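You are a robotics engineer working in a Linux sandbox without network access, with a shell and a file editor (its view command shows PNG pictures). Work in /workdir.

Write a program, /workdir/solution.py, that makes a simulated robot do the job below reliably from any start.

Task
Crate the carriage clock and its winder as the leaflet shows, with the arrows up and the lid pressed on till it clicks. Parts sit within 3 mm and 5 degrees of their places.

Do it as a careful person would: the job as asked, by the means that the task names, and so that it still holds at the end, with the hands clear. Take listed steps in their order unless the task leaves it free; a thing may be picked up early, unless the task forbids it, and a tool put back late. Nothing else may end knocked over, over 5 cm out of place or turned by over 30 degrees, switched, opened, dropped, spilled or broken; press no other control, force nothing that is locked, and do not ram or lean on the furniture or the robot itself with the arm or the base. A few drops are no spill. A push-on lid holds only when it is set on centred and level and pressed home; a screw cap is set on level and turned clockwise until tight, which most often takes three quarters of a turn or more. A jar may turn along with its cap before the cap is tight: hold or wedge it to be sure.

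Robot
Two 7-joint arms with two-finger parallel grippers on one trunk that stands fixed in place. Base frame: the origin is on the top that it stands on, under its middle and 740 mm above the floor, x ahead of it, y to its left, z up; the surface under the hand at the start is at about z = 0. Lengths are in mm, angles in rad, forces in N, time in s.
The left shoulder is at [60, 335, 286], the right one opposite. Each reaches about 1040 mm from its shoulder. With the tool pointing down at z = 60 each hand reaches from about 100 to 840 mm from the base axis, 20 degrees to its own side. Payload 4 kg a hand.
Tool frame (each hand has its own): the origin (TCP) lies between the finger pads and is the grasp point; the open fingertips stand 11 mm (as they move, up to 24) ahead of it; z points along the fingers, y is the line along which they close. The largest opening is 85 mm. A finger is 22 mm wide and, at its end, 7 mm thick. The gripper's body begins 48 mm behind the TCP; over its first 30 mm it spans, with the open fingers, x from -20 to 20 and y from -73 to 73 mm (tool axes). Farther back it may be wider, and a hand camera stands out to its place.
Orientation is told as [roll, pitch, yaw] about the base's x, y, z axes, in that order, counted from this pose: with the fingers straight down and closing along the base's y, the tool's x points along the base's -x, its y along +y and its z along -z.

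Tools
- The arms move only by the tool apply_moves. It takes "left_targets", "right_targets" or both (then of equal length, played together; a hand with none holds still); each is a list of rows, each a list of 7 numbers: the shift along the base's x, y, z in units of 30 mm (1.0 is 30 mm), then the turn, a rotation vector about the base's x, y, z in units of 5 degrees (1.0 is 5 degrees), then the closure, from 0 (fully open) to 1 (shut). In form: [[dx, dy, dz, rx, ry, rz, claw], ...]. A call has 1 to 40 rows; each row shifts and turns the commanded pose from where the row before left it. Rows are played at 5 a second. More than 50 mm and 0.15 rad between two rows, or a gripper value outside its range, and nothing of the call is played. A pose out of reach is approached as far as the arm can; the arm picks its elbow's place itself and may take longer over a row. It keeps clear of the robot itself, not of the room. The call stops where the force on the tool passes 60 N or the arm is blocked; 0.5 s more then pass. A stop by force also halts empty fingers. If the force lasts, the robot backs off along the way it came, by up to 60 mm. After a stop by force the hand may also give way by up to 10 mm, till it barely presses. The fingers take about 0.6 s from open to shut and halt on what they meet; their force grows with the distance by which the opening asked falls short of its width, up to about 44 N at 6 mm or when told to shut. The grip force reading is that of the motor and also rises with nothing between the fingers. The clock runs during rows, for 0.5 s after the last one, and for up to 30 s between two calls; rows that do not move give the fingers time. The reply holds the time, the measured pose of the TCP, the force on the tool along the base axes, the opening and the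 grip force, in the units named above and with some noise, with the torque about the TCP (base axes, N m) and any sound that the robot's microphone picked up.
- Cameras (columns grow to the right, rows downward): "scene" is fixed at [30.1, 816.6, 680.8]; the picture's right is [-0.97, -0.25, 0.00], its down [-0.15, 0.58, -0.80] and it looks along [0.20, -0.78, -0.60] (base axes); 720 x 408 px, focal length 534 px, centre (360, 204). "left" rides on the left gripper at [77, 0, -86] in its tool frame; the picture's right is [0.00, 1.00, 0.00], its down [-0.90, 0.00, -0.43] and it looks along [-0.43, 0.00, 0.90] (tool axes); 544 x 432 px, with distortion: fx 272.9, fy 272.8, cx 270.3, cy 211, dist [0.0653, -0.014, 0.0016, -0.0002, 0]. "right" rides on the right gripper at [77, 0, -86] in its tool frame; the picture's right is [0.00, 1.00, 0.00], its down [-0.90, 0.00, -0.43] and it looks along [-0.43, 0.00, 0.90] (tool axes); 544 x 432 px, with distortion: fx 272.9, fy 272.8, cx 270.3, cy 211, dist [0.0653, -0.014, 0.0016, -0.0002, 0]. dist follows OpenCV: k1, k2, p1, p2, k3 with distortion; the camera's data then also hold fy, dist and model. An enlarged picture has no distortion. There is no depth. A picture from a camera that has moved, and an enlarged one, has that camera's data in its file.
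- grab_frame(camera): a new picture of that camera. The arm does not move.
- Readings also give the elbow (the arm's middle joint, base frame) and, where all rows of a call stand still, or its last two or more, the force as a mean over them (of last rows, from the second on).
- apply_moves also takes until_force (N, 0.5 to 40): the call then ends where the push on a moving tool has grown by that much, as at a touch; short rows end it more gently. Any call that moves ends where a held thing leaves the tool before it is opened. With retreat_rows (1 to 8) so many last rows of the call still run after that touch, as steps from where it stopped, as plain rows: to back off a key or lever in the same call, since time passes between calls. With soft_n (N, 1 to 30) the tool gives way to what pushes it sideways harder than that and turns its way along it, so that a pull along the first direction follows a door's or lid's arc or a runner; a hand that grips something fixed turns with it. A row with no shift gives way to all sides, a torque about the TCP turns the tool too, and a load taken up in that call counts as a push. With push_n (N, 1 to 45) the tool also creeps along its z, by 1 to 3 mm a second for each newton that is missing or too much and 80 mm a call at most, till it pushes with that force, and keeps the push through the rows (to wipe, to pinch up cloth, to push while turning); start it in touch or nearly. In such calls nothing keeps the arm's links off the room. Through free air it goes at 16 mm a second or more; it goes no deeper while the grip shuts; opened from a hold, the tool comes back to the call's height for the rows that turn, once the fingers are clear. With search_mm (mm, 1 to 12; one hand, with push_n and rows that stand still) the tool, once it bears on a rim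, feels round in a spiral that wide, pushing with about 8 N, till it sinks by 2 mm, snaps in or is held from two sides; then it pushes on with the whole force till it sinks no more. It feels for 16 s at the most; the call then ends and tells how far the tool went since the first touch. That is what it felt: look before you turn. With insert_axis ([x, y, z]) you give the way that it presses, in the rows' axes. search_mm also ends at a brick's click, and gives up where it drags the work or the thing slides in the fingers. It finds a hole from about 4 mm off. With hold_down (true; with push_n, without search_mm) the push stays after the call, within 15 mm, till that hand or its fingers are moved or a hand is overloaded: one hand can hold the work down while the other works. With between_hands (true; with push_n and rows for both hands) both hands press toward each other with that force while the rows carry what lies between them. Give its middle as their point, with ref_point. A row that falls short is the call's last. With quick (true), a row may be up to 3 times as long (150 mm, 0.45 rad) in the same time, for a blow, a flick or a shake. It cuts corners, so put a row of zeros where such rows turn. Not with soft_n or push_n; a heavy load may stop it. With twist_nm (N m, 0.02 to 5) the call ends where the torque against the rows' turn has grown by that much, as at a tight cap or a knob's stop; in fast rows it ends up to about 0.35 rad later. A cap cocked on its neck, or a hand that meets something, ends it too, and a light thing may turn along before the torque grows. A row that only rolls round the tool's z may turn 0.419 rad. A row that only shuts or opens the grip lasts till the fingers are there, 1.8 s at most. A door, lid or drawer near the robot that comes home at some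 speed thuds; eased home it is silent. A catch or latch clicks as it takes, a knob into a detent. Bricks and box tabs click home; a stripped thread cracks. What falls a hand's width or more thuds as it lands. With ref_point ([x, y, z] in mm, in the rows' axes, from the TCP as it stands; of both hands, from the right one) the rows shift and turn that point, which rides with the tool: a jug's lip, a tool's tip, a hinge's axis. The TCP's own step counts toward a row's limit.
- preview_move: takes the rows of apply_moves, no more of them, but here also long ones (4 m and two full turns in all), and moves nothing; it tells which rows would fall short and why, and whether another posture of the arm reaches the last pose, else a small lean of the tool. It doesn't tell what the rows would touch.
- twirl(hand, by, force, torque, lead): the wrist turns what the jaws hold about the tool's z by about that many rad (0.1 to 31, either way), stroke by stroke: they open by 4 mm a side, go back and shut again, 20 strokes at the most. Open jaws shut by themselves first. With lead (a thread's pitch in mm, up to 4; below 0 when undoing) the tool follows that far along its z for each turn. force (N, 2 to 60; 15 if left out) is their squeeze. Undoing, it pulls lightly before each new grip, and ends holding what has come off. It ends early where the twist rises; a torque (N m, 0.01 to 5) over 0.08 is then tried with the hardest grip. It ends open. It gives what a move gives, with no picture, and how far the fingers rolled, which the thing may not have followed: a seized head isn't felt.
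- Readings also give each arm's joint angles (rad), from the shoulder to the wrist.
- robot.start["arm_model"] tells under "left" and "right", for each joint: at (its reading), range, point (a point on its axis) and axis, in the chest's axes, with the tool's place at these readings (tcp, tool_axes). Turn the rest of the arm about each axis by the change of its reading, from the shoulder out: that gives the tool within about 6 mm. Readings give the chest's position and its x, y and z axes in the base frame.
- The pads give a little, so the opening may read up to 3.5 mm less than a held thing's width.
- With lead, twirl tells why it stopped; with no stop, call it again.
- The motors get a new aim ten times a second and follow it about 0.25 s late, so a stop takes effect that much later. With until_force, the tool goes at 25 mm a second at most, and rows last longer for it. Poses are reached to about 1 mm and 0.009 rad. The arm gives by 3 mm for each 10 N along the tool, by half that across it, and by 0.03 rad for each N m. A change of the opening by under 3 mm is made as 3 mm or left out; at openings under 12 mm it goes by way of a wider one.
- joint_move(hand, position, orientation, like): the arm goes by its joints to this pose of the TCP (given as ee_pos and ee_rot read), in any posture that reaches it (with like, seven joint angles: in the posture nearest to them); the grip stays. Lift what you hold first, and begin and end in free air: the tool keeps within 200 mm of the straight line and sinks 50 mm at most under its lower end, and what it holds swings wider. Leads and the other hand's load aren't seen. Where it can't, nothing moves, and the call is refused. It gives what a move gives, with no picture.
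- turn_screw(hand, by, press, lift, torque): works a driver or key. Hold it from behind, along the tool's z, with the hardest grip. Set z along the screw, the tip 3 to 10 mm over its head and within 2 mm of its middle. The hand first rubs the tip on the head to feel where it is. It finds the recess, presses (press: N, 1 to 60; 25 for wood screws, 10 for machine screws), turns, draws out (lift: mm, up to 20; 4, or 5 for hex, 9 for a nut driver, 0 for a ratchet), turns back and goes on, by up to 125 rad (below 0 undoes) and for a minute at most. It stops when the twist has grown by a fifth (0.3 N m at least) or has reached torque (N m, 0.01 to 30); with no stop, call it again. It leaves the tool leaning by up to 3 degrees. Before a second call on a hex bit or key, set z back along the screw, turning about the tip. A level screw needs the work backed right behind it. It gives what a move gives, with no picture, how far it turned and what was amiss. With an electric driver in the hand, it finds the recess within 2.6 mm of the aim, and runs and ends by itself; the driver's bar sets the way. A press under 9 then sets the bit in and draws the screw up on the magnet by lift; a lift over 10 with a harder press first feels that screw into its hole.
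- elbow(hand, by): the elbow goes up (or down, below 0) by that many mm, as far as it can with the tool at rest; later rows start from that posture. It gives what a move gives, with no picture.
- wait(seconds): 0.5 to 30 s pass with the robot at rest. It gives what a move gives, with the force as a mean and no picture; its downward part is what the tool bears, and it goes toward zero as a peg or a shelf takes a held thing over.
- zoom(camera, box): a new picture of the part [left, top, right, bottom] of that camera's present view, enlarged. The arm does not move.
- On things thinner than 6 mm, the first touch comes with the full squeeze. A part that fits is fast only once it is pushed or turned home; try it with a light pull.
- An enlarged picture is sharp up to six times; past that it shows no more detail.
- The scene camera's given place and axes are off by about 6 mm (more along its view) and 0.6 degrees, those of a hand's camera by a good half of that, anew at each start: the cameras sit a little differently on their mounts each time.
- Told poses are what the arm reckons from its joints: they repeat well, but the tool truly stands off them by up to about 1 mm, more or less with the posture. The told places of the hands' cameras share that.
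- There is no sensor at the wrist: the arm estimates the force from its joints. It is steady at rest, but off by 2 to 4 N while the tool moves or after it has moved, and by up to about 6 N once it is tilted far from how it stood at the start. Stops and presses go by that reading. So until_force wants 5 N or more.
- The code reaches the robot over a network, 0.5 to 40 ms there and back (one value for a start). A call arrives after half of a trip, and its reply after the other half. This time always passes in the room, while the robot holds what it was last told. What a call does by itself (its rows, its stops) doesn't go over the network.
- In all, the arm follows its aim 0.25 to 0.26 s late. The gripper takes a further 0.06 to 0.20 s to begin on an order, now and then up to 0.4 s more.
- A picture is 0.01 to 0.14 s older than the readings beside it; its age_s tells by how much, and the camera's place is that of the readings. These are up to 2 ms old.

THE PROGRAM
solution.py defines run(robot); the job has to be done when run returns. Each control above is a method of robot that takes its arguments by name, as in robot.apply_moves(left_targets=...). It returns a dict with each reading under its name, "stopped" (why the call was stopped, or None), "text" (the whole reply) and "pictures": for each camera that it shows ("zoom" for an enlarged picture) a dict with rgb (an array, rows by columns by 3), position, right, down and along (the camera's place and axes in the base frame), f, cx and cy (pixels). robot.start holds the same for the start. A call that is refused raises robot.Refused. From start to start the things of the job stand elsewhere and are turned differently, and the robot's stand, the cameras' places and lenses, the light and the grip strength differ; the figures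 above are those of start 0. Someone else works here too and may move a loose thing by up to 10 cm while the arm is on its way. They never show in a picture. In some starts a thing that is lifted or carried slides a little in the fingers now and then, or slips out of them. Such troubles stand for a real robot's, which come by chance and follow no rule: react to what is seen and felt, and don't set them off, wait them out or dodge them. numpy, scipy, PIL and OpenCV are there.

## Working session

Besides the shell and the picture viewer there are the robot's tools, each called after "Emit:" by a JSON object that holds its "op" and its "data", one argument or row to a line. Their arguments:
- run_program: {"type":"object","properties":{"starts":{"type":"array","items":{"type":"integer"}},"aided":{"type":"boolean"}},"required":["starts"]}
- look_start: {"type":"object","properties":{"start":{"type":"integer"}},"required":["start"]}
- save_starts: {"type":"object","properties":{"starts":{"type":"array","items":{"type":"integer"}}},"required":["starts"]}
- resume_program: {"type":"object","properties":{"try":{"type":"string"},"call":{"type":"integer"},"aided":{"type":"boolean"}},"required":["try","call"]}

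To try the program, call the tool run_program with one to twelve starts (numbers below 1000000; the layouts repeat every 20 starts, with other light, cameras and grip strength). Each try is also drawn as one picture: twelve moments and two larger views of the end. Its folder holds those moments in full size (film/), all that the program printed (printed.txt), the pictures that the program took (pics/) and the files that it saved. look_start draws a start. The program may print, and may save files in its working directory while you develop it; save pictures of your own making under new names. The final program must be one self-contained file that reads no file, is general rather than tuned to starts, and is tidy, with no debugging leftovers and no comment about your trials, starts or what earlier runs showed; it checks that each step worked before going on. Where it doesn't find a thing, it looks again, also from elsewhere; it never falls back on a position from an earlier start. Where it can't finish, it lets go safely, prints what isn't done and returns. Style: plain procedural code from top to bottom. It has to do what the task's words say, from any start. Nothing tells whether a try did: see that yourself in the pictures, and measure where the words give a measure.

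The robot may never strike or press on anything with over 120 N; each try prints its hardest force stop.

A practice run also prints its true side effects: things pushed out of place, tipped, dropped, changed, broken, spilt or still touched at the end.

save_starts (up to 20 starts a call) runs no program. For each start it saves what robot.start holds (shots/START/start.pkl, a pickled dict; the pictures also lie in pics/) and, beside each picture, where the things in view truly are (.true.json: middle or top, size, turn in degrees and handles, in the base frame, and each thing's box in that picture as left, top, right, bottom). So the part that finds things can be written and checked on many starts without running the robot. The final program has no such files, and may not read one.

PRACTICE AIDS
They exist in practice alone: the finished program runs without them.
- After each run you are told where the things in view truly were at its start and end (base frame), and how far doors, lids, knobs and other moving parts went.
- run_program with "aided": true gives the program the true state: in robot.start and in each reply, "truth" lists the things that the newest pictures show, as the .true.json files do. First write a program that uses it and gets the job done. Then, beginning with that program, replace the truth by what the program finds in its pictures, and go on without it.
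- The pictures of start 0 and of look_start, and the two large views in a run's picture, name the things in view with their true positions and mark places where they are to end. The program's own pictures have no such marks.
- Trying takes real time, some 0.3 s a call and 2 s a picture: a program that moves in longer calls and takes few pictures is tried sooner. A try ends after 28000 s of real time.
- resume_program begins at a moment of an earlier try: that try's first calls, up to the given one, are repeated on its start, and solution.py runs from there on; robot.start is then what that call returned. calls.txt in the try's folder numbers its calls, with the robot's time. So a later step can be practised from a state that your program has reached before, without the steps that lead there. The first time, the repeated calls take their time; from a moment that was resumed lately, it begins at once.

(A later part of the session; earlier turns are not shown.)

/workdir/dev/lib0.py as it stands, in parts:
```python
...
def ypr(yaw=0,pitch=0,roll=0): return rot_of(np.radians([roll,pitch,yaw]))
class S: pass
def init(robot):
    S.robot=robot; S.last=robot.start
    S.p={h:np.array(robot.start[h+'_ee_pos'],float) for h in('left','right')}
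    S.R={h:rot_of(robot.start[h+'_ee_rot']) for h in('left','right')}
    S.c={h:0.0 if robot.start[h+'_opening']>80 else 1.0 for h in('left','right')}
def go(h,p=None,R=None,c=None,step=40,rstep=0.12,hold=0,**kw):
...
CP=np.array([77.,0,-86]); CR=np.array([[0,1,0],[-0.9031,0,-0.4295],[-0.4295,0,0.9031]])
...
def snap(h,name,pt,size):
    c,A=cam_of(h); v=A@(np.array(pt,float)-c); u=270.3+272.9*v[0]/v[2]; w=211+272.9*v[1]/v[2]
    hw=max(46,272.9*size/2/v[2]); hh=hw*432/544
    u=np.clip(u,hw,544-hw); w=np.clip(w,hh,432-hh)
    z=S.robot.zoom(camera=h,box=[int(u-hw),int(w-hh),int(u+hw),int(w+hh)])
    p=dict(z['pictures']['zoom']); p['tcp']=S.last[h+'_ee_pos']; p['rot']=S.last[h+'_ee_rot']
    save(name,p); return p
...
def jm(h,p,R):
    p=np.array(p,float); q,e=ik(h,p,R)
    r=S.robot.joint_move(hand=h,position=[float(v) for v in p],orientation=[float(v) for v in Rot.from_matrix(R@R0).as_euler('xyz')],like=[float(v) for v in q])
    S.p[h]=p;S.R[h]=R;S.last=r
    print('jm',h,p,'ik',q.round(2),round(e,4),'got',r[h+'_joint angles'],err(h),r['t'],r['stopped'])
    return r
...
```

View /tmp/a.png

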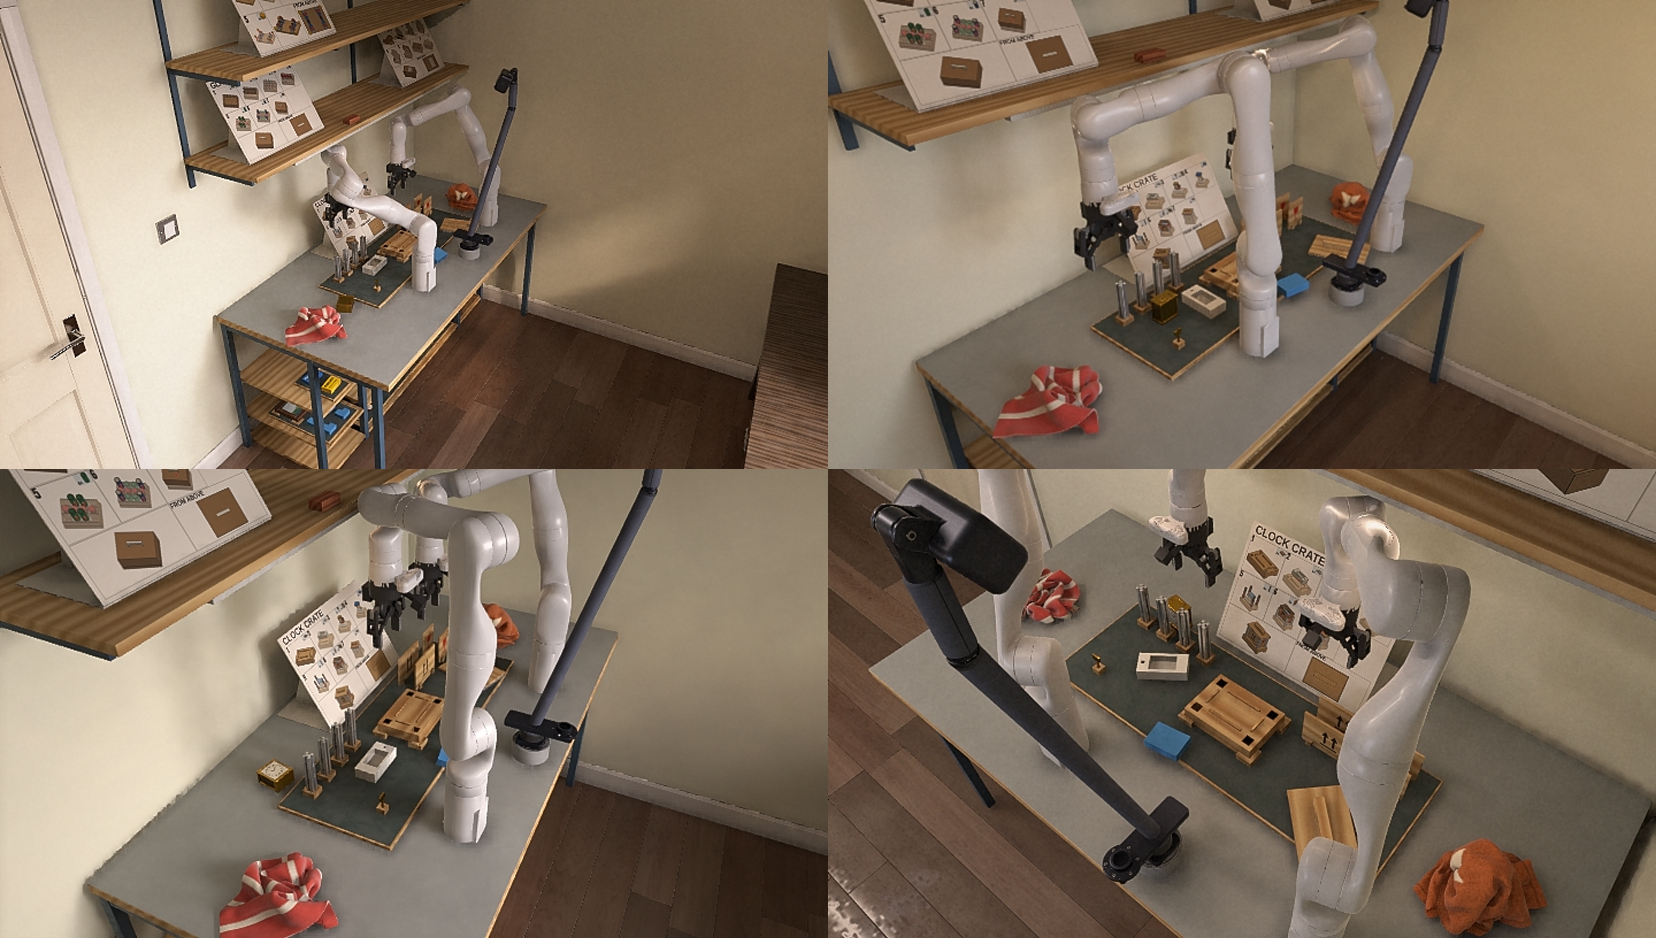

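```bash
cd /workdir; python3 - <<'EOF'
import pickle,numpy as np
base={6:(285,130),9:(285,130),3:(335,30),2:(335,80)}
off={6:(0,0),9:(828,0),3:(0,469),2:(828,469)}
def ray(s,uv):
    p=pickle.load(open(f'shots/{s}/start.pkl','rb'))['pictures']['scene']
    u,v=(np.array(uv)-off[s])/1.15
    d=p['along']+p['right']*(u-p['cx'])/p['f']+p['down']*(v-p['cy'])/p['f']
    return p['position']-[*base[s],0],d/np.linalg.norm(d)
def tri(obs):
    A=np.zeros((3,3));b=np.zeros(3)
    for s,uv in obs:
        o,d=ray(s,uv);M=np.eye(3)-np.outer(d,d);A+=M;b+=M@o
    x=np.linalg.solve(A,b); return x.round(),[round(np.linalg.norm(np.cross(x-ray(s,uv)[0],ray(s,uv)[1]))) for s,uv in obs]
print('shelf front-left top',tri([(6,(254,175)),(9,(913,135)),(3,(110,644))]))
print('shelf front-left bot',tri([(6,(255,182)),(9,(915,147)),(3,(112,655))]))
def z0(s,uv):
    o,d=ray(s,uv); return (o-d*o[2]/d[2]).round()
print(z0(6,(213,317)),z0(6,(387,386)),z0(6,(546,204)),z0(9,(914,360)),z0(9,(1484,225)),z0(9,(1292,165)),z0(2,(1113,510)),z0(2,(1652,800)))
print('pole',z0(9,(1346,298)))
print('pole top', tri([(6,(512,95)),(9,(1436,30)),(3,(653,475))]))
print('pole bottom', tri([(6,(474,237)),(9,(1353,267)),(3,(538,722)),(2,(1158,830))]))
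EOF
```

```text
shelf front-left top (array([137., 751., 655.]), [12, 9, 3])
shelf front-left bot (array([137., 753., 633.]), [9, 9, 1])
[414. 808.   0.] [-412.  794.    0.] [-395. -850.    0.] [395. 793.   0.] [-415. -797.    0.] [ 388. -783.    0.] [383. 812.   0.] [ 411. -785.    0.]
pole [-285. -127.    0.]
pole top (array([-494.,    6.,  808.]), [39, 12, 27])
pole bottom (array([-327.,  -85.,  125.]), [21, 16, 33, 10])
```

```bash
cd /workdir; cat > dev/ortho.py <<'EOF'
import pickle,numpy as np,cv2
def load(f): return pickle.load(open(f,'rb'))
def proj(p,X):
    d=X-p['position']; z=d@p['along']
    return p['cx']+p['f']*(d@p['right'])/z, p['cy']+p['f']*(d@p['down'])/z
def back(p,u,v,z):
    d=p['along']+p['right']*(u-p['cx'])/p['f']+p['down']*(v-p['cy'])/p['f']
    return p['position']+d*(z-p['position'][2])/d[2]
def prof(p,a,b,w=(0,0,0),n=None,thr=3,res=0.05):
    a=np.array(a,float);b=np.array(b,float);L=np.linalg.norm(b-a);s=np.arange(0,L,res)
    acc=0
    for k in np.linspace(-1,1,9):
        X=a+np.outer(s/L,b-a)+k*np.array(w); u,v=proj(p,X)
        acc=acc+cv2.remap(p['rgb'].astype(np.float32),u[None].astype(np.float32),v[None].astype(np.float32),cv2.INTER_CUBIC)[0]/9
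    from scipy.ndimage import gaussian_filter1d as g
    from scipy.signal import find_peaks
    d=g(acc,0.12/res,axis=0,order=1)/res; m=np.linalg.norm(d,axis=1)
    pk,_=find_peaks(m,height=thr,prominence=thr)
    i=np.argmax(abs(b-a))
    return [(round(float((a+(b-a)*s[k]/L)[i]),2),int(np.sign(d[k].sum())*m[k])) for k in pk]
EOF
python3 - <<'EOF'
import sys; sys.path.insert(0,'/workdir/dev')
from ortho import *
D='/workdir/runs/004_start17/'
p=load(D+'base0.pkl')
for x in (292,378): print('y@',x,prof(p,[x,-20,54],[x,180,54],(4,0,0),thr=25))
for y in (8,152): print('x@',y,prof(p,[262,y,54],[405,y,54],(0,4,0),thr=25))
print('rib y',prof(p,[335,0,60],[335,160,60],(8,0,0),thr=12))
print('rib x',prof(p,[285,80,60],[385,80,60],(0,15,0),thr=12))
print('rib len',prof(p,[302,25,60],[302,135,60],(1,0,0),thr=12), prof(p,[305,16,60],[365,16,60],(0,1,0),thr=12))
p=load(D+'base1.pkl')
for x in (292,378): print('y@',x,prof(p,[x,-20,54],[x,180,54],(4,0,0),thr=25))
for y in (8,152): print('x@',y,prof(p,[262,y,54],[405,y,54],(0,4,0),thr=25))
p=load(D+'bed0.pkl')
print('bed y',prof(p,[340,222,44],[340,358,44],(2,0,0),thr=15))
print('bed x',prof(p,[300,290,44],[380,290,44],(0,9,0),thr=15))
print('bed x hole',prof(p,[300,244,44],[380,244,44],(0,2,0),thr=15))
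p=load(D+'post0.pkl')
print('post',prof(p,[428,235,137],[428,265,137],(1,0,0),thr=30)); print(prof(p,[435,235,137],[435,265,137],(1,0,0),thr=30));print(prof(p,[420,250,137],[450,250,137],(0,1,0),thr=30));print(prof(p,[420,257,137],[450,257,137],(0,1,0),thr=30))
# right wall
p=pickle.load(open('/workdir/shots/9/start.pkl','rb'))['pictures']['scene']
print(back(p,(1600-828)/1.15,458/1.15,-740)-[285,130,0], back(p,(1390-828)/1.15,352/1.15,-740)-[285,130,0])
EOF
```

```text
y@ 292 [(-9.5, 149), (0.15, -278), (8.5, 58), (20.6, 277), (140.75, -305), (161.05, 311), (170.05, -269)]
y@ 378 [(-9.2, 141), (0.45, -231), (20.95, 243), (140.95, -291), (161.2, 253), (170.2, -242)]
x@ 8 [(269.5, 284), (270.1, -111), (273.25, 216), (273.8, -99), (282.5, -411), (287.75, 26), (303.0, 376), (366.6, -284), (386.9, 310), (387.7, -62), (396.15, -136)]
x@ 152 [(269.5, 323), (270.2, -112), (272.6, -53), (273.25, 166), (273.9, -60), (282.45, -434), (302.7, 431), (303.4, -70), (366.1, -350), (386.1, 306), (387.2, -59), (394.95, -51), (395.6, 67), (397.6, -172)]
rib y [(14.95, -33), (16.85, 143), (20.95, -32), (22.25, -165), (23.7, 56), (25.35, 28), (135.4, -35), (137.6, -44), (139.4, 171), (144.8, -54)]
rib x [(289.1, -20), (297.1, -19), (299.7, 106), (300.3, -54), (305.05, -150), (305.95, 104), (308.0, 33), (309.55, 32), (358.15, -26), (361.55, -26), (363.85, 114), (364.75, -51), (367.6, -15), (369.35, -108), (373.2, 21), (376.3, 13)]
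rib len [(36.85, -82), (37.55, 80), (124.35, -50)] [(314.1, -30), (356.2, 18), (358.9, 17), (363.8, -15), (364.85, -47)]
y@ 292 [(-8.25, 219), (1.0, -219), (21.4, 281), (141.7, -301), (162.15, 279), (171.1, -249), (178.55, -38)]
y@ 378 [(-8.25, 154), (1.1, -182), (21.35, 228), (141.55, -262), (161.75, 196), (170.85, -175)]
x@ 8 [(263.1, -184), (264.75, 84), (272.8, 69), (273.45, -37), (282.3, -405), (302.1, 276), (303.25, -72), (366.0, -248), (386.15, 147), (394.0, 58), (395.25, -168)]
x@ 152 [(263.05, -120), (264.15, 110), (272.6, 97), (273.35, -45), (281.3, 53), (282.1, -380), (297.1, 47), (302.2, 211), (302.9, -59), (364.35, 62), (365.35, -302), (366.5, 37), (384.85, 186), (386.7, -56), (394.55, -116)]
bed y [(232.4, -35), (233.0, 392), (240.05, -248), (240.7, 69), (242.15, -78), (244.5, -52), (249.05, 420), (249.75, -35), (259.05, -223), (260.15, -27), (261.85, 60), (262.3, -90), (262.9, 20), (312.65, -17), (319.65, 26), (322.45, 181), (348.05, -495), (348.7, 44)]
bed x [(310.15, -31), (310.75, 463), (311.65, -30), (318.1, -240), (319.15, -37), (320.05, 59), (324.0, 16), (330.75, 19), (355.4, -20), (356.4, 47), (356.95, -91), (358.6, 32), (359.65, 328), (360.15, -93), (366.7, 52), (367.3, -542)]
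bed x hole [(310.25, -44), (310.8, 470), (311.7, -41), (334.55, -318), (335.4, -132), (342.35, 135), (343.15, -47), (343.65, 389), (344.3, -57), (366.9, 43), (367.55, -576), (368.2, 33)]
post [(239.4, 413), (241.9, 597), (247.7, -501), (248.25, -789), (251.9, 537), (254.05, 62), (254.7, 483), (260.55, -614), (260.95, -357)]
[(239.4, 412), (243.35, -218), (244.15, 88), (247.3, 266), (247.7, 549), (254.75, -576), (256.0, -51), (257.0, 241), (260.85, -404)]
[(421.85, 399), (422.25, -89), (425.75, -361), (426.4, 88), (427.1, -69), (430.1, 804), (430.5, -186), (430.8, 563), (437.85, -297), (438.35, -979), (439.35, 319), (443.35, -355)]
[(421.85, 411), (424.95, 580), (430.8, -427), (431.35, -343), (434.9, 96), (437.75, 681), (443.55, -397), (443.85, 164), (444.2, -813)]
[-973.6546851  -803.71927016 -740.        ] [-129.28153109 -834.23683715 -740.        ]
```

```bash
cd /workdir; python3 - <<'EOF'
import pickle,numpy as np
base={6:(285,130),9:(285,130),3:(335,30),2:(335,80)}
off={6:(0,0),9:(828,0),3:(0,469),2:(828,469)}
def ray(s,uv):
    p=pickle.load(open(f'shots/{s}/start.pkl','rb'))['pictures']['scene']
    u,v=(np.array(uv)-off[s])/1.15
    d=p['along']+p['right']*(u-p['cx'])/p['f']+p['down']*(v-p['cy'])/p['f']
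    return p['position']-[*base[s],0],d/np.linalg.norm(d)
for s,uv in ((6,(296,164)),(3,(212,604))):
    o,d=ray(s,uv)
    print([ (o+d*(z-o[2])/d[2]).round() for z in (625,610,595,580)])
EOF
cat > dev/a_head.py <<'EOF'
"""Crates a carriage clock and its winder: bed, winder, clock, cap, posts, panels, lid.

Poses are 4 x 4 matrices in the robot's base frame, lengths are in mm. A part's own frame lies at
the middle of its bounding box, x along its long side, z up. The crate's frame lies on the bench
under the middle of the crate base, x to the robot's right, y away from the robot.
"""
import itertools

import cv2
import numpy as np
from scipy.spatial.transform import Rotation

X, Y, Z = np.eye(3)
SIDES = (-1, 1)
EOF
cat > dev/b_geom.py <<'EOF'


# ---------------------------------------------------------------- poses and boxes

def pose(place=(0, 0, 0), axes=np.eye(3)):
    matrix = np.eye(4)
    matrix[:3, :3], matrix[:3, 3] = axes, place
    return matrix


def turn(vector):
    return Rotation.from_rotvec(vector).as_matrix()


def spin(degrees, axis=Z):
    return pose(axes=turn(np.radians(degrees) * axis))


def inverse(frame):
    return pose(-frame[:3, :3].T @ frame[:3, 3], frame[:3, :3].T)


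def carry(frame, points):
    return np.asarray(points, float) @ frame[:3, :3].T + frame[:3, 3]


def unit(vectors):
    return vectors / (np.linalg.norm(vectors, axis=-1, keepdims=True) + 1e-12)


def difference(start, end):
    """The shift and the rotation vector that lead from one pose to another."""
    return end[:3, 3] - start[:3, 3], Rotation.from_matrix(end[:3, :3] @ start[:3, :3].T).as_rotvec()


def apart(one, other):
    """How far two poses differ, in mm and in degrees."""
    shift, rotation = difference(one, other)
    return np.linalg.norm(shift), np.degrees(np.linalg.norm(rotation))


def tilt_of(frame):
    return np.degrees(np.arccos(np.clip(frame[2, 2], -1, 1)))


def yaw_of(frame):
    return np.degrees(np.arctan2(frame[1, 0], frame[0, 0]))


def box(middle, size):
    return (*middle, *(np.array(size) / 2))


def span(x, y, z):
    return box([np.mean(x), np.mean(y), np.mean(z)], [np.ptp(x), np.ptp(y), np.ptp(z)])


def placed(frame, boxes):
    """Boxes given in a frame, as rows of middle, half sizes and axes in the base frame."""
    boxes = np.array(boxes, float).reshape(-1, 6)
    return np.hstack([carry(frame, boxes[:, :3]), boxes[:, 3:], np.tile(frame[:3, :3].ravel(), (len(boxes), 1))])


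def moved(frames, boxes):
    """Placed boxes carried by each of several frames."""
    result = np.empty((len(frames), *boxes.shape))
    result[..., :3] = boxes[:, :3] @ frames[:, :3, :3].transpose(0, 2, 1) + frames[:, None, :3, 3]
    result[..., 3:6] = boxes[:, 3:6]
    result[..., 6:] = (frames[:, None, :3, :3] @ boxes[:, 6:].reshape(-1, 3, 3)).reshape(len(frames), -1, 9)
    return result


def distances(points, boxes):
    """From each point to each box."""
    local = np.einsum('pbj,bjk->pbk', points[:, None] - boxes[:, :3], boxes[:, 6:].reshape(-1, 3, 3))
    return np.linalg.norm(np.maximum(np.abs(local) - boxes[:, 3:6], 0), axis=2)


def clearance(frames, boxes, obstacles, enough=25):
    """For each frame, the least gap between the boxes that it carries and the obstacles."""
    mine = moved(frames, boxes).reshape(-1, 15)
    near, other = np.nonzero(distances(mine[:, :3], obstacles)
                             < np.linalg.norm(mine[:, 3:6], axis=1)[:, None] + enough)
    a, b = mine[near], obstacles[other]
    axes_a, axes_b = (v[:, 6:].reshape(-1, 3, 3).transpose(0, 2, 1) for v in (a, b))
    lines = unit(np.concatenate([axes_a, axes_b, np.cross(axes_a[:, :, None], axes_b[:, None]).reshape(-1, 9, 3)], 1))
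    gaps = (np.abs(lines @ (b[:, :3] - a[:, :3])[..., None])
            - np.abs(lines @ axes_a.transpose(0, 2, 1)) @ a[:, 3:6, None]
            - np.abs(lines @ axes_b.transpose(0, 2, 1)) @ b[:, 3:6, None])[..., 0]
    gaps[np.linalg.norm(lines, axis=2) < 0.99] = -np.inf
    least = np.full(len(frames), float(enough))
    np.minimum.at(least, near // len(boxes), gaps.max(1))
    return least
EOF
cat dev/lib0.py > solution.py; cat >> solution.py <<'EOF'
def tr(name,near=None):
    c=[t for t in S.robot.start['truth'] if t['name']==name]
    return c[0] if near is None else min(c,key=lambda t:np.linalg.norm(np.array(t['centre'][:2])-near))
def tip(w): return 11+57.15*(np.sqrt(1-((w/2-5)/57.15)**2)-0.755)
def cl(w): return 1-w/85
def say(tag,h,r=None):
    r=r or S.last
    extra=[l for l in r['text'].split('\n') if not l.startswith(('left_','right_','chest','t:','left j','right j'))]
    print(tag,r['t'],r[h+'_ee_pos'],r[h+'_contact_force'],r[h+'_opening'],r[h+'_finger_force'],r[h+'_joint angles'],r['stopped'],extra)
def shots(h,name,pt,size):
    go(h); snap(h,name,pt,size)
def run(robot):
    init(robot)
    go('left',[340,330,247]); go('right',[340,-200,247])
    # observer: left hand, low, looking level toward -y
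    def observer(pitch,z):
        R=ypr(-90,pitch); jm('left',np.array([250,170,z])-R@CP,R)
    # lid
    t=tr('crate lid'); x,y,_=t['centre']; yaw=t['yaw']
    jm('right',[x,y,200],ypr(yaw+0)); go('right',c=cl(45))
    go('right',[x,y,34+tip(20)]); say('down','right'); go('right',c=1,hold=4); say('grip','right')
    go('right',[x,y,200]); say('lift','right'); shots('right','lid_in',[x,y,180],400)
    jm('right',[250,-130,330],ypr(-90)); 
    observer(-60,250); shots('left','lid_a',[250,-130,300],230)
    observer(-75,200); shots('left','lid_b',[250,-130,300],230); snap('left','lid_c',[290,-190,295],80); snap('left','lid_c2',[210,-60,295],80)
    go('right',R=ypr(-90,40)); shots('left','lid_d',[250,-130,310],230); snap('left','lid_d2',[290,-170,270],80)
    go('right',R=ypr(-90,-40)); shots('left','lid_e',[250,-130,310],230)
    jm('right',[x,y,200],ypr(yaw+0)); go('right',[x,y,34.5+tip(20)]); go('right',c=cl(45),hold=3); go('right',[x,y,200])
    # short panel
    x,y=395,-275
    jm('right',[x,y,220],ypr(-90)); go('right',c=cl(20)); go('right',[x,y,90+tip(5)]); go('right',c=1,hold=4); say('grip','right')
    go('right',[x,y,240]); shots('right','S_in',[x,y,180],200)
    jm('right',[250,-130,330],ypr(-90)); observer(-65,250); shots('left','S_a',[250,-130,260],130); snap('left','S_b',[250,-92,235],50)
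    jm('right',[250,-130,330],ypr(-170)); shots('left','S_c',[250,-130,260],130); snap('left','S_d',[288,-130,235],50)
    jm('right',[x,y,240],ypr(-90)); go('right',[x,y,130+tip(5)]); go('right',[x,y,89+tip(5)],until_force=8); say('back','right'); go('right',c=cl(20),hold=3); go('right',[x,y,240])
    # cap
    jm('left',[300,450,250],ypr(90))
    t=tr('foam cap'); x,y,_=t['centre']; yaw=t['yaw']
    jm('right',[x,y,200],ypr(yaw-180)); go('right',c=0); shots('right','cap_0',[x,y,30],140); go('right',[x,y,19+tip(58)]); go('right',c=1,hold=4); say('grip','right')
    go('right',[x,y,200]); shots('right','cap_in',[x,y,180],150)
    jm('right',[250,-130,330],ypr(-90,-45)); observer(-70,220); shots('left','cap_a',[250,-120,320],130)
    go('right',R=ypr(-90,45)); shots('left','cap_b',[250,-140,320],130)
    go('right',R=ypr(-90,0)); shots('left','cap_c',[250,-130,320],130)
    jm('left',[300,450,250],ypr(90))
    jm('right',[x,y,200],ypr(yaw-180)); go('right',[x,y,19.5+tip(58)]); go('right',c=0,hold=3); go('right',[x,y,200])
    # post, seen by the right hand
    R=ypr(90,-70); jm('right',np.array([300,-130,200])-R@CP,R)
    x,y=435,250
    jm('left',[x,y,220],ypr(90)); go('left',c=cl(40)); go('left',[x,y,112+tip(20)]); go('left',c=1,hold=4); say('grip','left')
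    go('left',[x,y,180]); shots('left','post_in',[x,y,100],120); go('left',[300,200,290]); go('left',[300,120,330])
    shots('right','post_a',[300,120,225],50); snap('right','post_b',[300,120,270],160)
    go('left',[378,152,200]); go('left',[378,152,178]); shots('left','post_h',[378,152,56],50); say('hover','left')
    go('left',[378,152,135],until_force=8); say('ins','left'); shots('left','post_i',[378,152,56],50)
    go('left',hold=6,push_n=25); say('push','left')
    go('left',hold=3,push_n=8,search_mm=3); say('search','left')
    go('left',c=cl(40),hold=3); go('left',[378,152,230]); say('up','left'); print([t for t in S.last['truth'] if t['name']=='corner post'])
EOF
```

```text
[array([143., 527., 625.]), array([167., 500., 610.]), array([191., 473., 595.]), array([215., 446., 580.])]
[array([125., 543., 625.]), array([147., 521., 610.]), array([169., 498., 595.]), array([191., 476., 580.])]
```

Emit:
{"op": "run_program", "data": {
  "starts": [2],
  "aided": true
}}

```text
start 2: the program crashed; ended at 18 s after 9 calls; force stops 0; side effects: none; picture: runs/006_start2/film.png
truly, at the start (base frame, mm): foam bed middle [346.0, 306.0, 29.0], turned 126.0 degrees; carriage clock middle [485.0, 382.0, 50.0], turned -100.0 degrees; clock winder middle [250.0, 425.0, 43.0], turned -90.0 degrees; foam cap middle [197.0, 155.0, 26.0], turned 99.0 degrees; corner post middle [435.0, 250.0, 78.0], turned -90.0 degrees; corner post middle [435.0, 315.0, 78.0], turned -90.0 degrees; corner post middle [435.0, 380.0, 78.0], turned -90.0 degrees; corner post middle [435.0, 445.0, 78.0], turned -90.0 degrees; long panel middle [450.0, -130.0, 61.0], turned -90.0 degrees; short panel middle [450.0, -275.0, 61.0], turned -90.0 degrees; long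 panel middle [395.0, -130.0, 61.0], turned -90.0 degrees; short panel middle [395.0, -275.0, 61.0], turned -90.0 degrees; crate lid middle [239.0, -223.0, 31.0], turned -135.0 degrees; crate leaflet middle [615.0, 80.0, 133.0], turned -90.0 degrees; crate base middle [335.0, 80.0, 37.0], turned -90.0 degrees; crate job board middle [335.0, 80.0, 15.0], turned -90.0 degrees
truly, at the end (base frame, mm): foam bed middle [346.0, 306.0, 29.0], turned 126.0 degrees; carriage clock middle [485.0, 382.0, 50.0], turned -100.0 degrees; clock winder middle [250.0, 425.0, 43.0], turned -90.0 degrees; foam cap middle [197.0, 155.0, 26.0], turned 99.0 degrees; corner post middle [435.0, 250.0, 78.0], turned -90.0 degrees; corner post middle [435.0, 315.0, 78.0], turned -90.0 degrees; corner post middle [435.0, 380.0, 78.0], turned -90.0 degrees; corner post middle [435.0, 445.0, 78.0], turned -90.0 degrees; short panel middle [450.0, -275.0, 61.0], turned -90.0 degrees; long panel middle [395.0, -130.0, 61.0], turned -90.0 degrees; short panel middle [395.0, -275.0, 61.0], turned -90.0 degrees; crate lid middle [239.0, -223.0, 31.0], turned -135.0 degrees; crate base middle [335.0, 80.0, 37.0], turned -90.0 degrees; crate job board middle [335.0, 80.0, 15.0], turned -90.0 degrees; orange t-shirt middle [321.0, -520.0, 32.0], its own corners (two of the hem, then the upper outer ends) [[236.0, -535.0, 2.0], [313.0, -517.0, 1.0], [369.0, -619.0, 1.0], [264.0, -447.0, 1.0]], the middle of its top edge [411.0, -548.0, 2.0], 20% lying open; crate leaflet middle [615.0, 80.0, 133.0], turned -90.0 degrees
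jm right [ 239. -223.  200.] ik [ 0.53 -0.09  0.    2.33  0.    0.9   0.25] 0.0 got [0.478, -0.089, -0.054, 2.332, -0.002, 0.899, 0.26] (array([-0.4, -0.1, -0.3]), array([-2., -2.,  5.])) 10.5 None
down 14.2 [239.1, -223.0, 91.2] [0.7, 0.4, 1.0] 45.2 0.0 [0.017, 0.298, -0.621, 2.529, 0.452, 0.403, -0.248] None ['right hand out of reach, approached as far as the arm can: row 4 (row 4: joint 4 at its end (1 is at the shoulder); short by 32.0 mm and 0.0 rad)']
grip 16.1 [239.1, -223.0, 91.1] [1.0, 0.6, 0.9] 0.0 33.7 [0.019, 0.3, -0.62, 2.529, 0.452, 0.403, -0.248] None []
lift 17.6 [238.6, -223.1, 232.7] [0.6, -0.9, -0.5] 0.0 33.8 [-0.354, -0.195, -0.723, 2.238, -0.148, 1.052, 0.504] None []
Traceback (most recent call last):
  File "solution.py", line 89, in run
    go('right',[x,y,200]); say('lift','right'); shots('right','lid_in',[x,y,180],400)
                                                ~~~~~^^^^^^^^^^^^^^^^^^^^^^^^^^^^^^^^
  File "solution.py", line 78, in shots
    go(h); snap(h,name,pt,size)
           ~~~~^^^^^^^^^^^^^^^^
  File "solution.py", line 34, in snap
    z=S.robot.zoom(camera=h,box=[int(u-hw),int(w-hh),int(u+hw),int(w+hh)])
Refused: -303 is not a number from 0 to 544
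```

```bash
cd /workdir; cat > dev/c_parts.py <<'EOF'


# ---------------------------------------------------------------- the parts and the room

MAT, DECK, RIM = 14, 54, 148        # heights of the board's mat, the base's deck and the posts' tops
SOCKETS = [(72 * a, 43 * b) for b in (1, -1) for a in (1, -1)]


def tray(outer, inner, z):
    """Four walls round an opening; outer and inner are half sizes."""
    return ([span((s * inner[0], s * outer[0]), (-outer[1], outer[1]), z) for s in SIDES]
            + [span((-inner[0], inner[0]), (s * inner[1], s * outer[1]), z) for s in SIDES])


# size: bounding box; holds: closing axis, width and the point for the middle of the pads
KINDS = {
    'bed': dict(size=(118, 58, 30), holds=[(Y, 58, (x, 0, 5)) for x in (0, -20, 20, -40, 40)]),
    'winder': dict(size=(24, 7, 50), holds=[(Y, 4, (0, 0, 19)), (X, 24, (0, 0, 20))]),
    'clock': dict(size=(62, 40, 72), holds=[(Y, 40, (x, 0, z)) for x in (0, -14, 14) for z in (22, 30)]
                  + [(X, 62, (0, y, z)) for y in (0, -8, 8) for z in (12, 22, 30)]),
    'cap': dict(size=(84, 58, 23), holds=[(Y, 58, (x, 0, z)) for x in (0, -18, 18) for z in (2, 6)]),
    'post': dict(size=(20, 20, 119), holds=[(axis, 20, (0, 0, z)) for axis in (X, Y) for z in (42, 25)]),
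    'long panel': dict(size=(134, 5, 94), holds=[(Y, 5, (0, 0, 41))]),
    'short panel': dict(size=(76, 5, 94), holds=[(Y, 5, (0, 0, 34))]),
    'lid': dict(size=(176, 118, 34), holds=[(Y, 20, (x, 0, z)) for x in (0, -15, 15) for z in (12, 16)]),
}
for shape in KINDS.values():
    shape['hull'] = [box((0, 0, 0), shape['size'])]
KINDS['lid']['hull'] = [span((-88, 88), (-59, 59), (-17, -1)), span((-55, 55), (-10, 10), (-1, 17))]

# name: kind, its place in the finished crate, and where the job board keeps it (None: it lies loose)
PARTS = {
    'foam bed': ('bed', pose((0, 0, DECK + 15)), None),
    'winder': ('winder', pose((47, 0, 89)), pose((-345, -85, 43))),
    'clock': ('clock', pose((0, 0, 100)), None),
    'foam cap': ('cap', pose((0, 0, 135.5)), None),
    **{f'post {i + 1}': ('post', pose((*SOCKETS[i], RIM - 59.5)), pose((-170 - 65 * i, 100, 77.5))) for i in range(4)},
    'far panel': ('long panel', pose((0, 43, DECK + 47)), pose((210, 60, MAT + 47))),
    'near panel': ('long panel', pose((0, -43, DECK + 47)), pose((210, 115, MAT + 47))),
    'left panel': ('short panel', pose((-72, 0, DECK + 47)) @ spin(90), pose((355, 60, MAT + 47))),
    'right panel': ('short panel', pose((72, 0, DECK + 47)) @ spin(90), pose((355, 115, MAT + 47))),
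    'lid': ('lid', pose((0, 0, RIM + 9)), None),
}

BOARD = span((-440, 440), (-155, 155), (0, MAT))
FIXTURES = ([span((-92, 92), (-63, 63), (MAT, DECK))]
            + [span((s * 62, s * 101), (t * 33, t * 72), (MAT, 30)) for s in SIDES for t in SIDES]
            + [box((-170 - 65 * i, 100, 22), (34, 34, 16)) for i in range(4)] + [box((-345, -85, 22), (22, 22, 16))]
            + [box((x + s * reach, y, 20), (16, 20, 12)) for x, reach in ((210, 45), (355, 19)) for y in (60, 115)
               for s in SIDES])
ROOM = np.vstack([
    placed(pose(), [span((-900, 900), (130, 420), (625, 1200)), span((-600, 600), (142, 420), (592, 625)),  # shelf
                    span((-900, 900), (400, 500), (0, 1200)), span((820, 900), (-900, 500), (0, 1200)),     # walls
                    span((-800, -590), (-160, 160), (0, 80)), span((540, 760), (-160, 160), (0, 110))]),    # cloths
    placed(pose((0, 172, 0)) @ spin(-27, X), [span((-320, 320), (0, 10), (0, 300))])])                      # leaflet
BENCH = placed(pose(), [span((-1500, 1500), (-1500, 1500), (-50, 0))])
ROBOT = placed(pose(), [box((60, 330 * s, 170), (96, 96, 340)) for s in SIDES]
               + [box((0, 0, 50), (90, 90, 100)), span((-90, 65), (-32, 32), (70, 130)), span((-110, 35), (-25, 25), (130, 420))])

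state = {}      # 'crate': its pose; 'parts': the poses of the parts found; 'left', 'right': the hands


def shape_of(name):
    return KINDS[PARTS[name][0]]


def obstacles(without=(), floor=True):
    """Everything known that stands still, as placed boxes."""
    found = [ROBOT] + [BENCH] * floor
    if state['crate'] is not None:
        found += [moved(state['crate'][None], ROOM)[0], placed(state['crate'], FIXTURES + [BOARD] * floor)]
    found += [placed(frame, shape_of(name)['hull']) for name, frame in state['parts'].items() if name not in without]
    return np.vstack(found)
EOF
cat > dev/d_arm.py <<'EOF'


# ---------------------------------------------------------------- the arms

HANDS = {'left': 1, 'right': -1}
DOWN = np.diag([-1.0, 1.0, -1.0])   # the tool's axes at roll, pitch and yaw of zero
UPPER_ARM, FOREARM, WRIST = 420.8, 314.3, 309.5
STROKE = 85


def fingertip(opening):
    """How far the fingertips stand ahead of the TCP."""
    return np.sqrt(57.15 ** 2 - (opening / 2 - 5) ** 2) - 32.1


def gripper(opening):
    """The hand as boxes in the tool frame."""
    tip, half = fingertip(opening), opening / 2
    boxes = [span((-20, 20), (-40, 40), (-78, -48)), span((-39, 39), (-42, 42), (-170, -78)),
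             span((-58, -28), (-16, 16), (-115, -73)), span((60, 103), (-16, 16), (-119, -75)),
             span((30, 86), (-46, 46), (-168, -132))]
    for s in SIDES:
        boxes += [span((-11, 11), (s * half, s * (half + 7.5)), (tip - 6, tip)),
                  span((-11, 11), (s * half, s * (half + 15)), (tip - 39, tip - 6)),
                  span((-18, 18), (s * half, s * (half + 36)), (tip - 66, tip - 39)),
                  span((-18, 18), (s * 30, s * max(half + 35, 66)), (tip - 106, tip - 60))]
    return placed(pose(), boxes)


def posture(hand, tools):
    """Joint angles with the elbow up, points along the arm, and the least margin to a joint's end (rad)."""
    shoulder = np.array([60, 330 * HANDS[hand], 286])
    wrist = tools[:, :3, 3] - WRIST * tools[:, :3, 2]
    reach = wrist - shoulder
    length = np.linalg.norm(reach, axis=1)
    heading = np.arctan2(reach[:, 1], reach[:, 0])
    bend = np.arccos(np.clip((length ** 2 - UPPER_ARM ** 2 - FOREARM ** 2) / (2 * UPPER_ARM * FOREARM), -1, 1))
    lean = np.arccos(reach[:, 2] / length) - np.arctan2(FOREARM * np.sin(bend), UPPER_ARM + FOREARM * np.cos(bend))
    upper, fore = (Rotation.from_euler('ZY', np.c_[heading, pitch]).as_matrix() for pitch in (lean, lean + bend))
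    local = fore.transpose(0, 2, 1) @ tools[:, :3, :3]
    sign = np.where(local[:, 0, 2] < 0, -1, 1)
    swing = np.arctan2(sign * local[:, 1, 2], sign * local[:, 0, 2])
    nod = sign * np.arccos(np.clip(local[:, 2, 2], -1, 1))
    roll = np.arctan2(-sign * local[:, 2, 1], sign * local[:, 2, 0])
    side = HANDS[hand]
    joints = np.c_[-side * heading, lean, 0 * lean, bend, side * swing, nod, side * roll]
    margin = np.min([2.0 - np.abs(heading), 2.53 - bend + 0.12, bend - 0.25, 2.04 - np.abs(nod), nod - 0.05,
                     3.05 - np.abs(roll)], axis=0)
    elbow = shoulder + UPPER_ARM * upper[:, :, 2]
    flange = tools[:, :3, 3] - 170 * tools[:, :3, 2]
    points = np.concatenate([np.linspace(elbow, wrist, 7), np.linspace(wrist, flange, 4)[1:]]).transpose(1, 0, 2)
    return joints, points, margin


def arm_fits(hand, tools, boxes):
    """For each tool pose, whether the arm reaches it with its links clear of the boxes."""
    _, points, margin = posture(hand, tools)
    gaps = distances(points.reshape(-1, 3), boxes).min(1).reshape(len(tools), -1).min(1)
    return (margin > 0.15) & (gaps > 55)


def note(reply):
    """Keeps the readings of a reply."""
    for hand in HANDS:
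        axes = Rotation.from_euler('xyz', reply[hand + '_ee_rot']).as_matrix() @ DOWN
        state[hand].update(at=pose(reply[hand + '_ee_pos'], axes), opening=reply[hand + '_opening'],
                           force=np.array(reply[hand + '_contact_force']), joints=np.array(reply[hand + '_joint angles']))
    return reply


def between(start, end, step, swing, extra_turn=0):
    """Poses along a straight line, at most step mm and swing rad apart, with extra whole turns about the vertical."""
    shift, rotation = difference(start, end)
    x, y, z, w = Rotation.from_rotvec(rotation).as_quat()
    twist = 2 * np.arctan2(z, w)
    lean = Rotation.from_matrix(turn(-twist * Z) @ turn(rotation)).as_rotvec()
    twist += 2 * np.pi * extra_turn
    count = int(max(np.linalg.norm(shift) / step, np.hypot(twist, np.linalg.norm(lean)) / swing)) + 1
    shares = np.arange(1, count + 1)[:, None] / count
    poses = np.tile(np.eye(4), (count, 1, 1))
    poses[:, :3, :3] = turn(shares * twist * Z) @ turn(shares * lean) @ start[:3, :3]
    poses[:, :3, 3] = start[:3, 3] + shares * shift
    return poses


def play(robot, hand, poses, opening=None, **options):
    """Moves a hand through the poses, a row each. Returns the last reply."""
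    arm = state[hand]
    if opening is not None:
        arm['closure'] = float(np.clip(1 - opening / STROKE, 0, 1))
    for first in range(0, len(poses), 40):
        rows = []
        for target in poses[first:first + 40]:
            shift, rotation = difference(arm['aim'], target)
            rows.append([*(shift / 30).tolist(), *(np.degrees(rotation) / 5).tolist(), arm['closure']])
            arm['aim'] = target
        reply = note(robot.apply_moves(**{hand + '_targets': rows}, **options))
        if reply['stopped'] or 'out of reach' in reply['text'] or options:
            arm['aim'] = arm['at']
            break
    return reply


def line(robot, hand, target, step=40, opening=None, **options):
    """A straight move; step is the length of a row."""
    return play(robot, hand, between(state[hand]['aim'], target, step, 0.12), opening, **options)


def set_fingers(robot, hand, opening, rows=3):
    return play(robot, hand, [state[hand]['aim']] * rows, opening)


def hand_boxes(hand, opening=None):
    """The hand with what it holds, in the tool frame."""
    arm = state[hand]
    boxes = gripper(arm['opening'] if opening is None else opening)
    if arm['load']:
        boxes = np.vstack([boxes, placed(arm['grip'], shape_of(arm['load'])['hull'])])
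    return boxes


def route(hand, start, end, boxes, world, tries=250):
    """Rows that lead from start to end, clear of the world and within the joints' ranges; None if none is found."""
    gaps = clearance(np.array([start, end]), boxes, world)
    chance = np.random.default_rng(0)
    level = max(start[2, 3], end[2, 3])
    plans = [(None, None, 0)] + [(level + rise, None, 0) for rise in (0, 30, 60, 90, 130, 170)]
    for _ in range(tries):
        share = chance.uniform(0.1, 0.9)
        via = (1 - share) * start[:3, 3] + share * end[:3, 3] + chance.normal(0, 90, 3)
        via[2] = chance.uniform(min(start[2, 3], end[2, 3]), level + 140)
        plans.append((chance.choice([0, via[2]]), via, chance.choice([0, share, 1])))
    rolls = posture(hand, np.array([start, end]))[0][:, 6]
    for height, via, share in plans:
        rise, fall = start.copy(), end.copy()
        if height is not None:
            rise[2, 3], fall[2, 3] = max(height, start[2, 3]), max(height, end[2, 3])
        for extra_turn in (0, 1, -1) if abs(rolls[1] - rolls[0]) > 1 else (0,):
            middle = np.concatenate([[rise], between(rise, fall, 45, 0.14, extra_turn)])
            if via is not None:
                cut = int(round(share * (len(middle) - 1)))
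                corner = pose(via, middle[cut, :3, :3])
                middle = np.concatenate([leg_with(middle[:cut + 1], rise, corner), leg_with(middle[cut:], corner, fall)])
            rows = np.concatenate([between(start, rise, 45, 0.14), middle, [fall], between(fall, end, 45, 0.14)])
            if np.abs(np.diff(posture(hand, rows)[0], axis=0)).max() < 0.45:
                break
        else:
            continue
        fine = np.concatenate([between(a, b, 15, 0.08) for a, b in zip([start, *rows], rows)])
        ends = [np.linalg.norm(fine[:, :3, 3] - v[:3, 3], axis=1) for v in (start, end)]
        free = (ends[0] > 20) & (ends[1] > 20)
        needed = np.min([gaps[0] - 0.5 + ends[0] / 20, gaps[1] - 0.5 + ends[1] / 20, np.full(len(fine), 15)], axis=0)
        if arm_fits(hand, fine[free], world).all() and (clearance(fine, boxes, world) >= needed).all():
            return rows
    return None


def leg_with(turning, start, end):
    """A straight leg from start to end that turns the way the given poses do."""
    count = max(len(turning) - 1, int(np.linalg.norm(end[:3, 3] - start[:3, 3]) / 45) + 1)
    marks = np.linspace(0, len(turning) - 1, count + 1)
    low = np.minimum(marks.astype(int), max(len(turning) - 2, 0))
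    high = np.minimum(low + 1, len(turning) - 1)
    return np.array([pose(place, turn(difference(turning[a], turning[b])[1] * (mark - a)) @ turning[a, :3, :3])
                     for place, mark, a, b in zip(np.linspace(start[:3, 3], end[:3, 3], count + 1), marks, low, high)])


def travel(robot, hand, target, opening=None):
    """Takes a hand to a pose through free air. Returns whether it got there."""
    arm = state[hand]
    boxes = hand_boxes(hand, max(arm['opening'], opening or 0))
    rows = route(hand, arm['aim'], target, boxes, obstacles([arm['load']]))
    if rows is None:
        return False
    play(robot, hand, rows, opening)
    return apart(arm['at'], target) < (4, 0) and apart(arm['at'], target)[1] < 2


def straighten(robot, hand, target):
    """Goes to a pose by the joints, into the posture that the plans assume."""
    arm = state[hand]
    reply = note(robot.joint_move(hand=hand, position=target[:3, 3].tolist(), like=posture(hand, target[None])[0][0].tolist(),
                                  orientation=Rotation.from_matrix(target[:3, :3] @ DOWN).as_euler('xyz').tolist()))
    arm['aim'] = arm['at'] if reply['stopped'] else target


def upright(place, yaw, pitch=0):
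    """A tool pose with the fingers down."""
    return pose(place, (spin(yaw) @ spin(pitch, Y))[:3, :3] @ DOWN)
EOF
python3 - <<'EOF'
src=''.join(open('/workdir/dev/'+f).read() for f in ('a_head.py','b_geom.py','c_parts.py','d_arm.py'))
exec(src)
import time
for h,T in (('left',upright([335,80,260],0)),('left',upright([335,80,260],90)),('left',upright([175,257,200],180)),('right',upright([335,-40,260],-90)),('left',upright([335,175.98,369.95],-90,-60)),('right',upright([239,-223,200],-135))):
    print(posture(h,T[None])[0].round(2),posture(h,T[None])[2].round(2))
state.update(crate=pose((335,80,0))@spin(-90),parts={},left={},right={})
for n,(k,g,r) in PARTS.items():
    if r is not None: state['parts'][n]=state['crate']@r
t=time.time()
boxes=np.vstack([gripper(20),placed(pose((0,0,55)),KINDS['post']['hull'])])
r=route('left',upright([435,315,160],90),upright([378,8,185],270),boxes,obstacles(['post 2']))
print(time.time()-t); print([(*p[:3,3].round(),round(yaw_of(p))) for p in r])
EOF
```

```text
[[0.74 0.2  0.   1.79 0.   1.15 2.4 ]] [0.65]
[[0.74 0.2  0.   1.79 0.   1.15 0.83]] [0.86]
[[ 0.57 -0.29 -0.    2.47  0.    0.96 -0.57]] [0.18]
[[ 0.81  0.27  0.    1.71 -0.    1.17  0.76]] [0.87]
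[[-0.39  0.1   0.    2.09 -0.93  1.56 -0.86]] [0.48]
[[ 0.54 -0.09 -0.    2.33 -0.    0.9   0.25]] [0.32]
0.1818552017211914
[(np.float64(435.0), np.float64(315.0), np.float64(185.0), -90), (np.float64(435.0), np.float64(315.0), np.float64(209.0), -90), (np.float64(435.0), np.float64(315.0), np.float64(209.0), -90), (np.float64(429.0), np.float64(316.0), np.float64(209.0), -82), (np.float64(424.0), np.float64(317.0), np.float64(209.0), -74), (np.float64(418.0), np.float64(318.0), np.float64(209.0), -67), (np.float64(412.0), np.float64(320.0), np.float64(209.0), -59), (np.float64(407.0), np.float64(321.0), np.float64(209.0), -51), (np.float64(401.0), np.float64(322.0), np.float64(209.0), -43), (np.float64(396.0), np.float64(323.0), np.float64(209.0), -35), (np.float64(390.0), np.float64(324.0), np.float64(209.0), -27), (np.float64(384.0), np.float64(325.0), np.float64(209.0), -20), (np.float64(379.0), np.float64(327.0), np.float64(209.0), -12), (np.float64(373.0), np.float64(328.0), np.float64(209.0), -4), (np.float64(367.0), np.float64(329.0), np.float64(209.0), 4), (np.float64(362.0), np.float64(330.0), np.float64(209.0), 12), (np.float64(356.0), np.float64(331.0), np.float64(209.0), 20), (np.float64(351.0), np.float64(332.0), np.float64(209.0), 27), (np.float64(345.0), np.float64(333.0), np.float64(209.0), 35), (np.float64(339.0), np.float64(335.0), np.float64(209.0), 43), (np.float64(334.0), np.float64(336.0), np.float64(209.0), 51), (np.float64(328.0), np.float64(337.0), np.float64(209.0), 59), (np.float64(322.0), np.float64(338.0), np.float64(209.0), 67), (np.float64(317.0), np.float64(339.0), np.float64(209.0), 74), (np.float64(311.0), np.float64(340.0), np.float64(209.0), 82), (np.float64(306.0), np.float64(341.0), np.float64(209.0), 90), (np.float64(306.0), np.float64(341.0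), np.float64(209.0), 90), (np.float64(315.0), np.float64(300.0), np.float64(209.0), 90), (np.float64(324.0), np.float64(258.0), np.float64(209.0), 90), (np.float64(333.0), np.float64(216.0), np.float64(209.0), 90), (np.float64(342.0), np.float64(175.0), np.float64(209.0), 90), (np.float64(351.0), np.float64(133.0), np.float64(209.0), 90), (np.float64(360.0), np.float64(91.0), np.float64(209.0), 90), (np.float64(369.0), np.float64(50.0), np.float64(209.0), 90), (np.float64(378.0), np.float64(8.0), np.float64(209.0), 90), (np.float64(378.0), np.float64(8.0), np.float64(209.0), 90), (np.float64(378.0), np.float64(8.0), np.float64(185.0), 90)]
```

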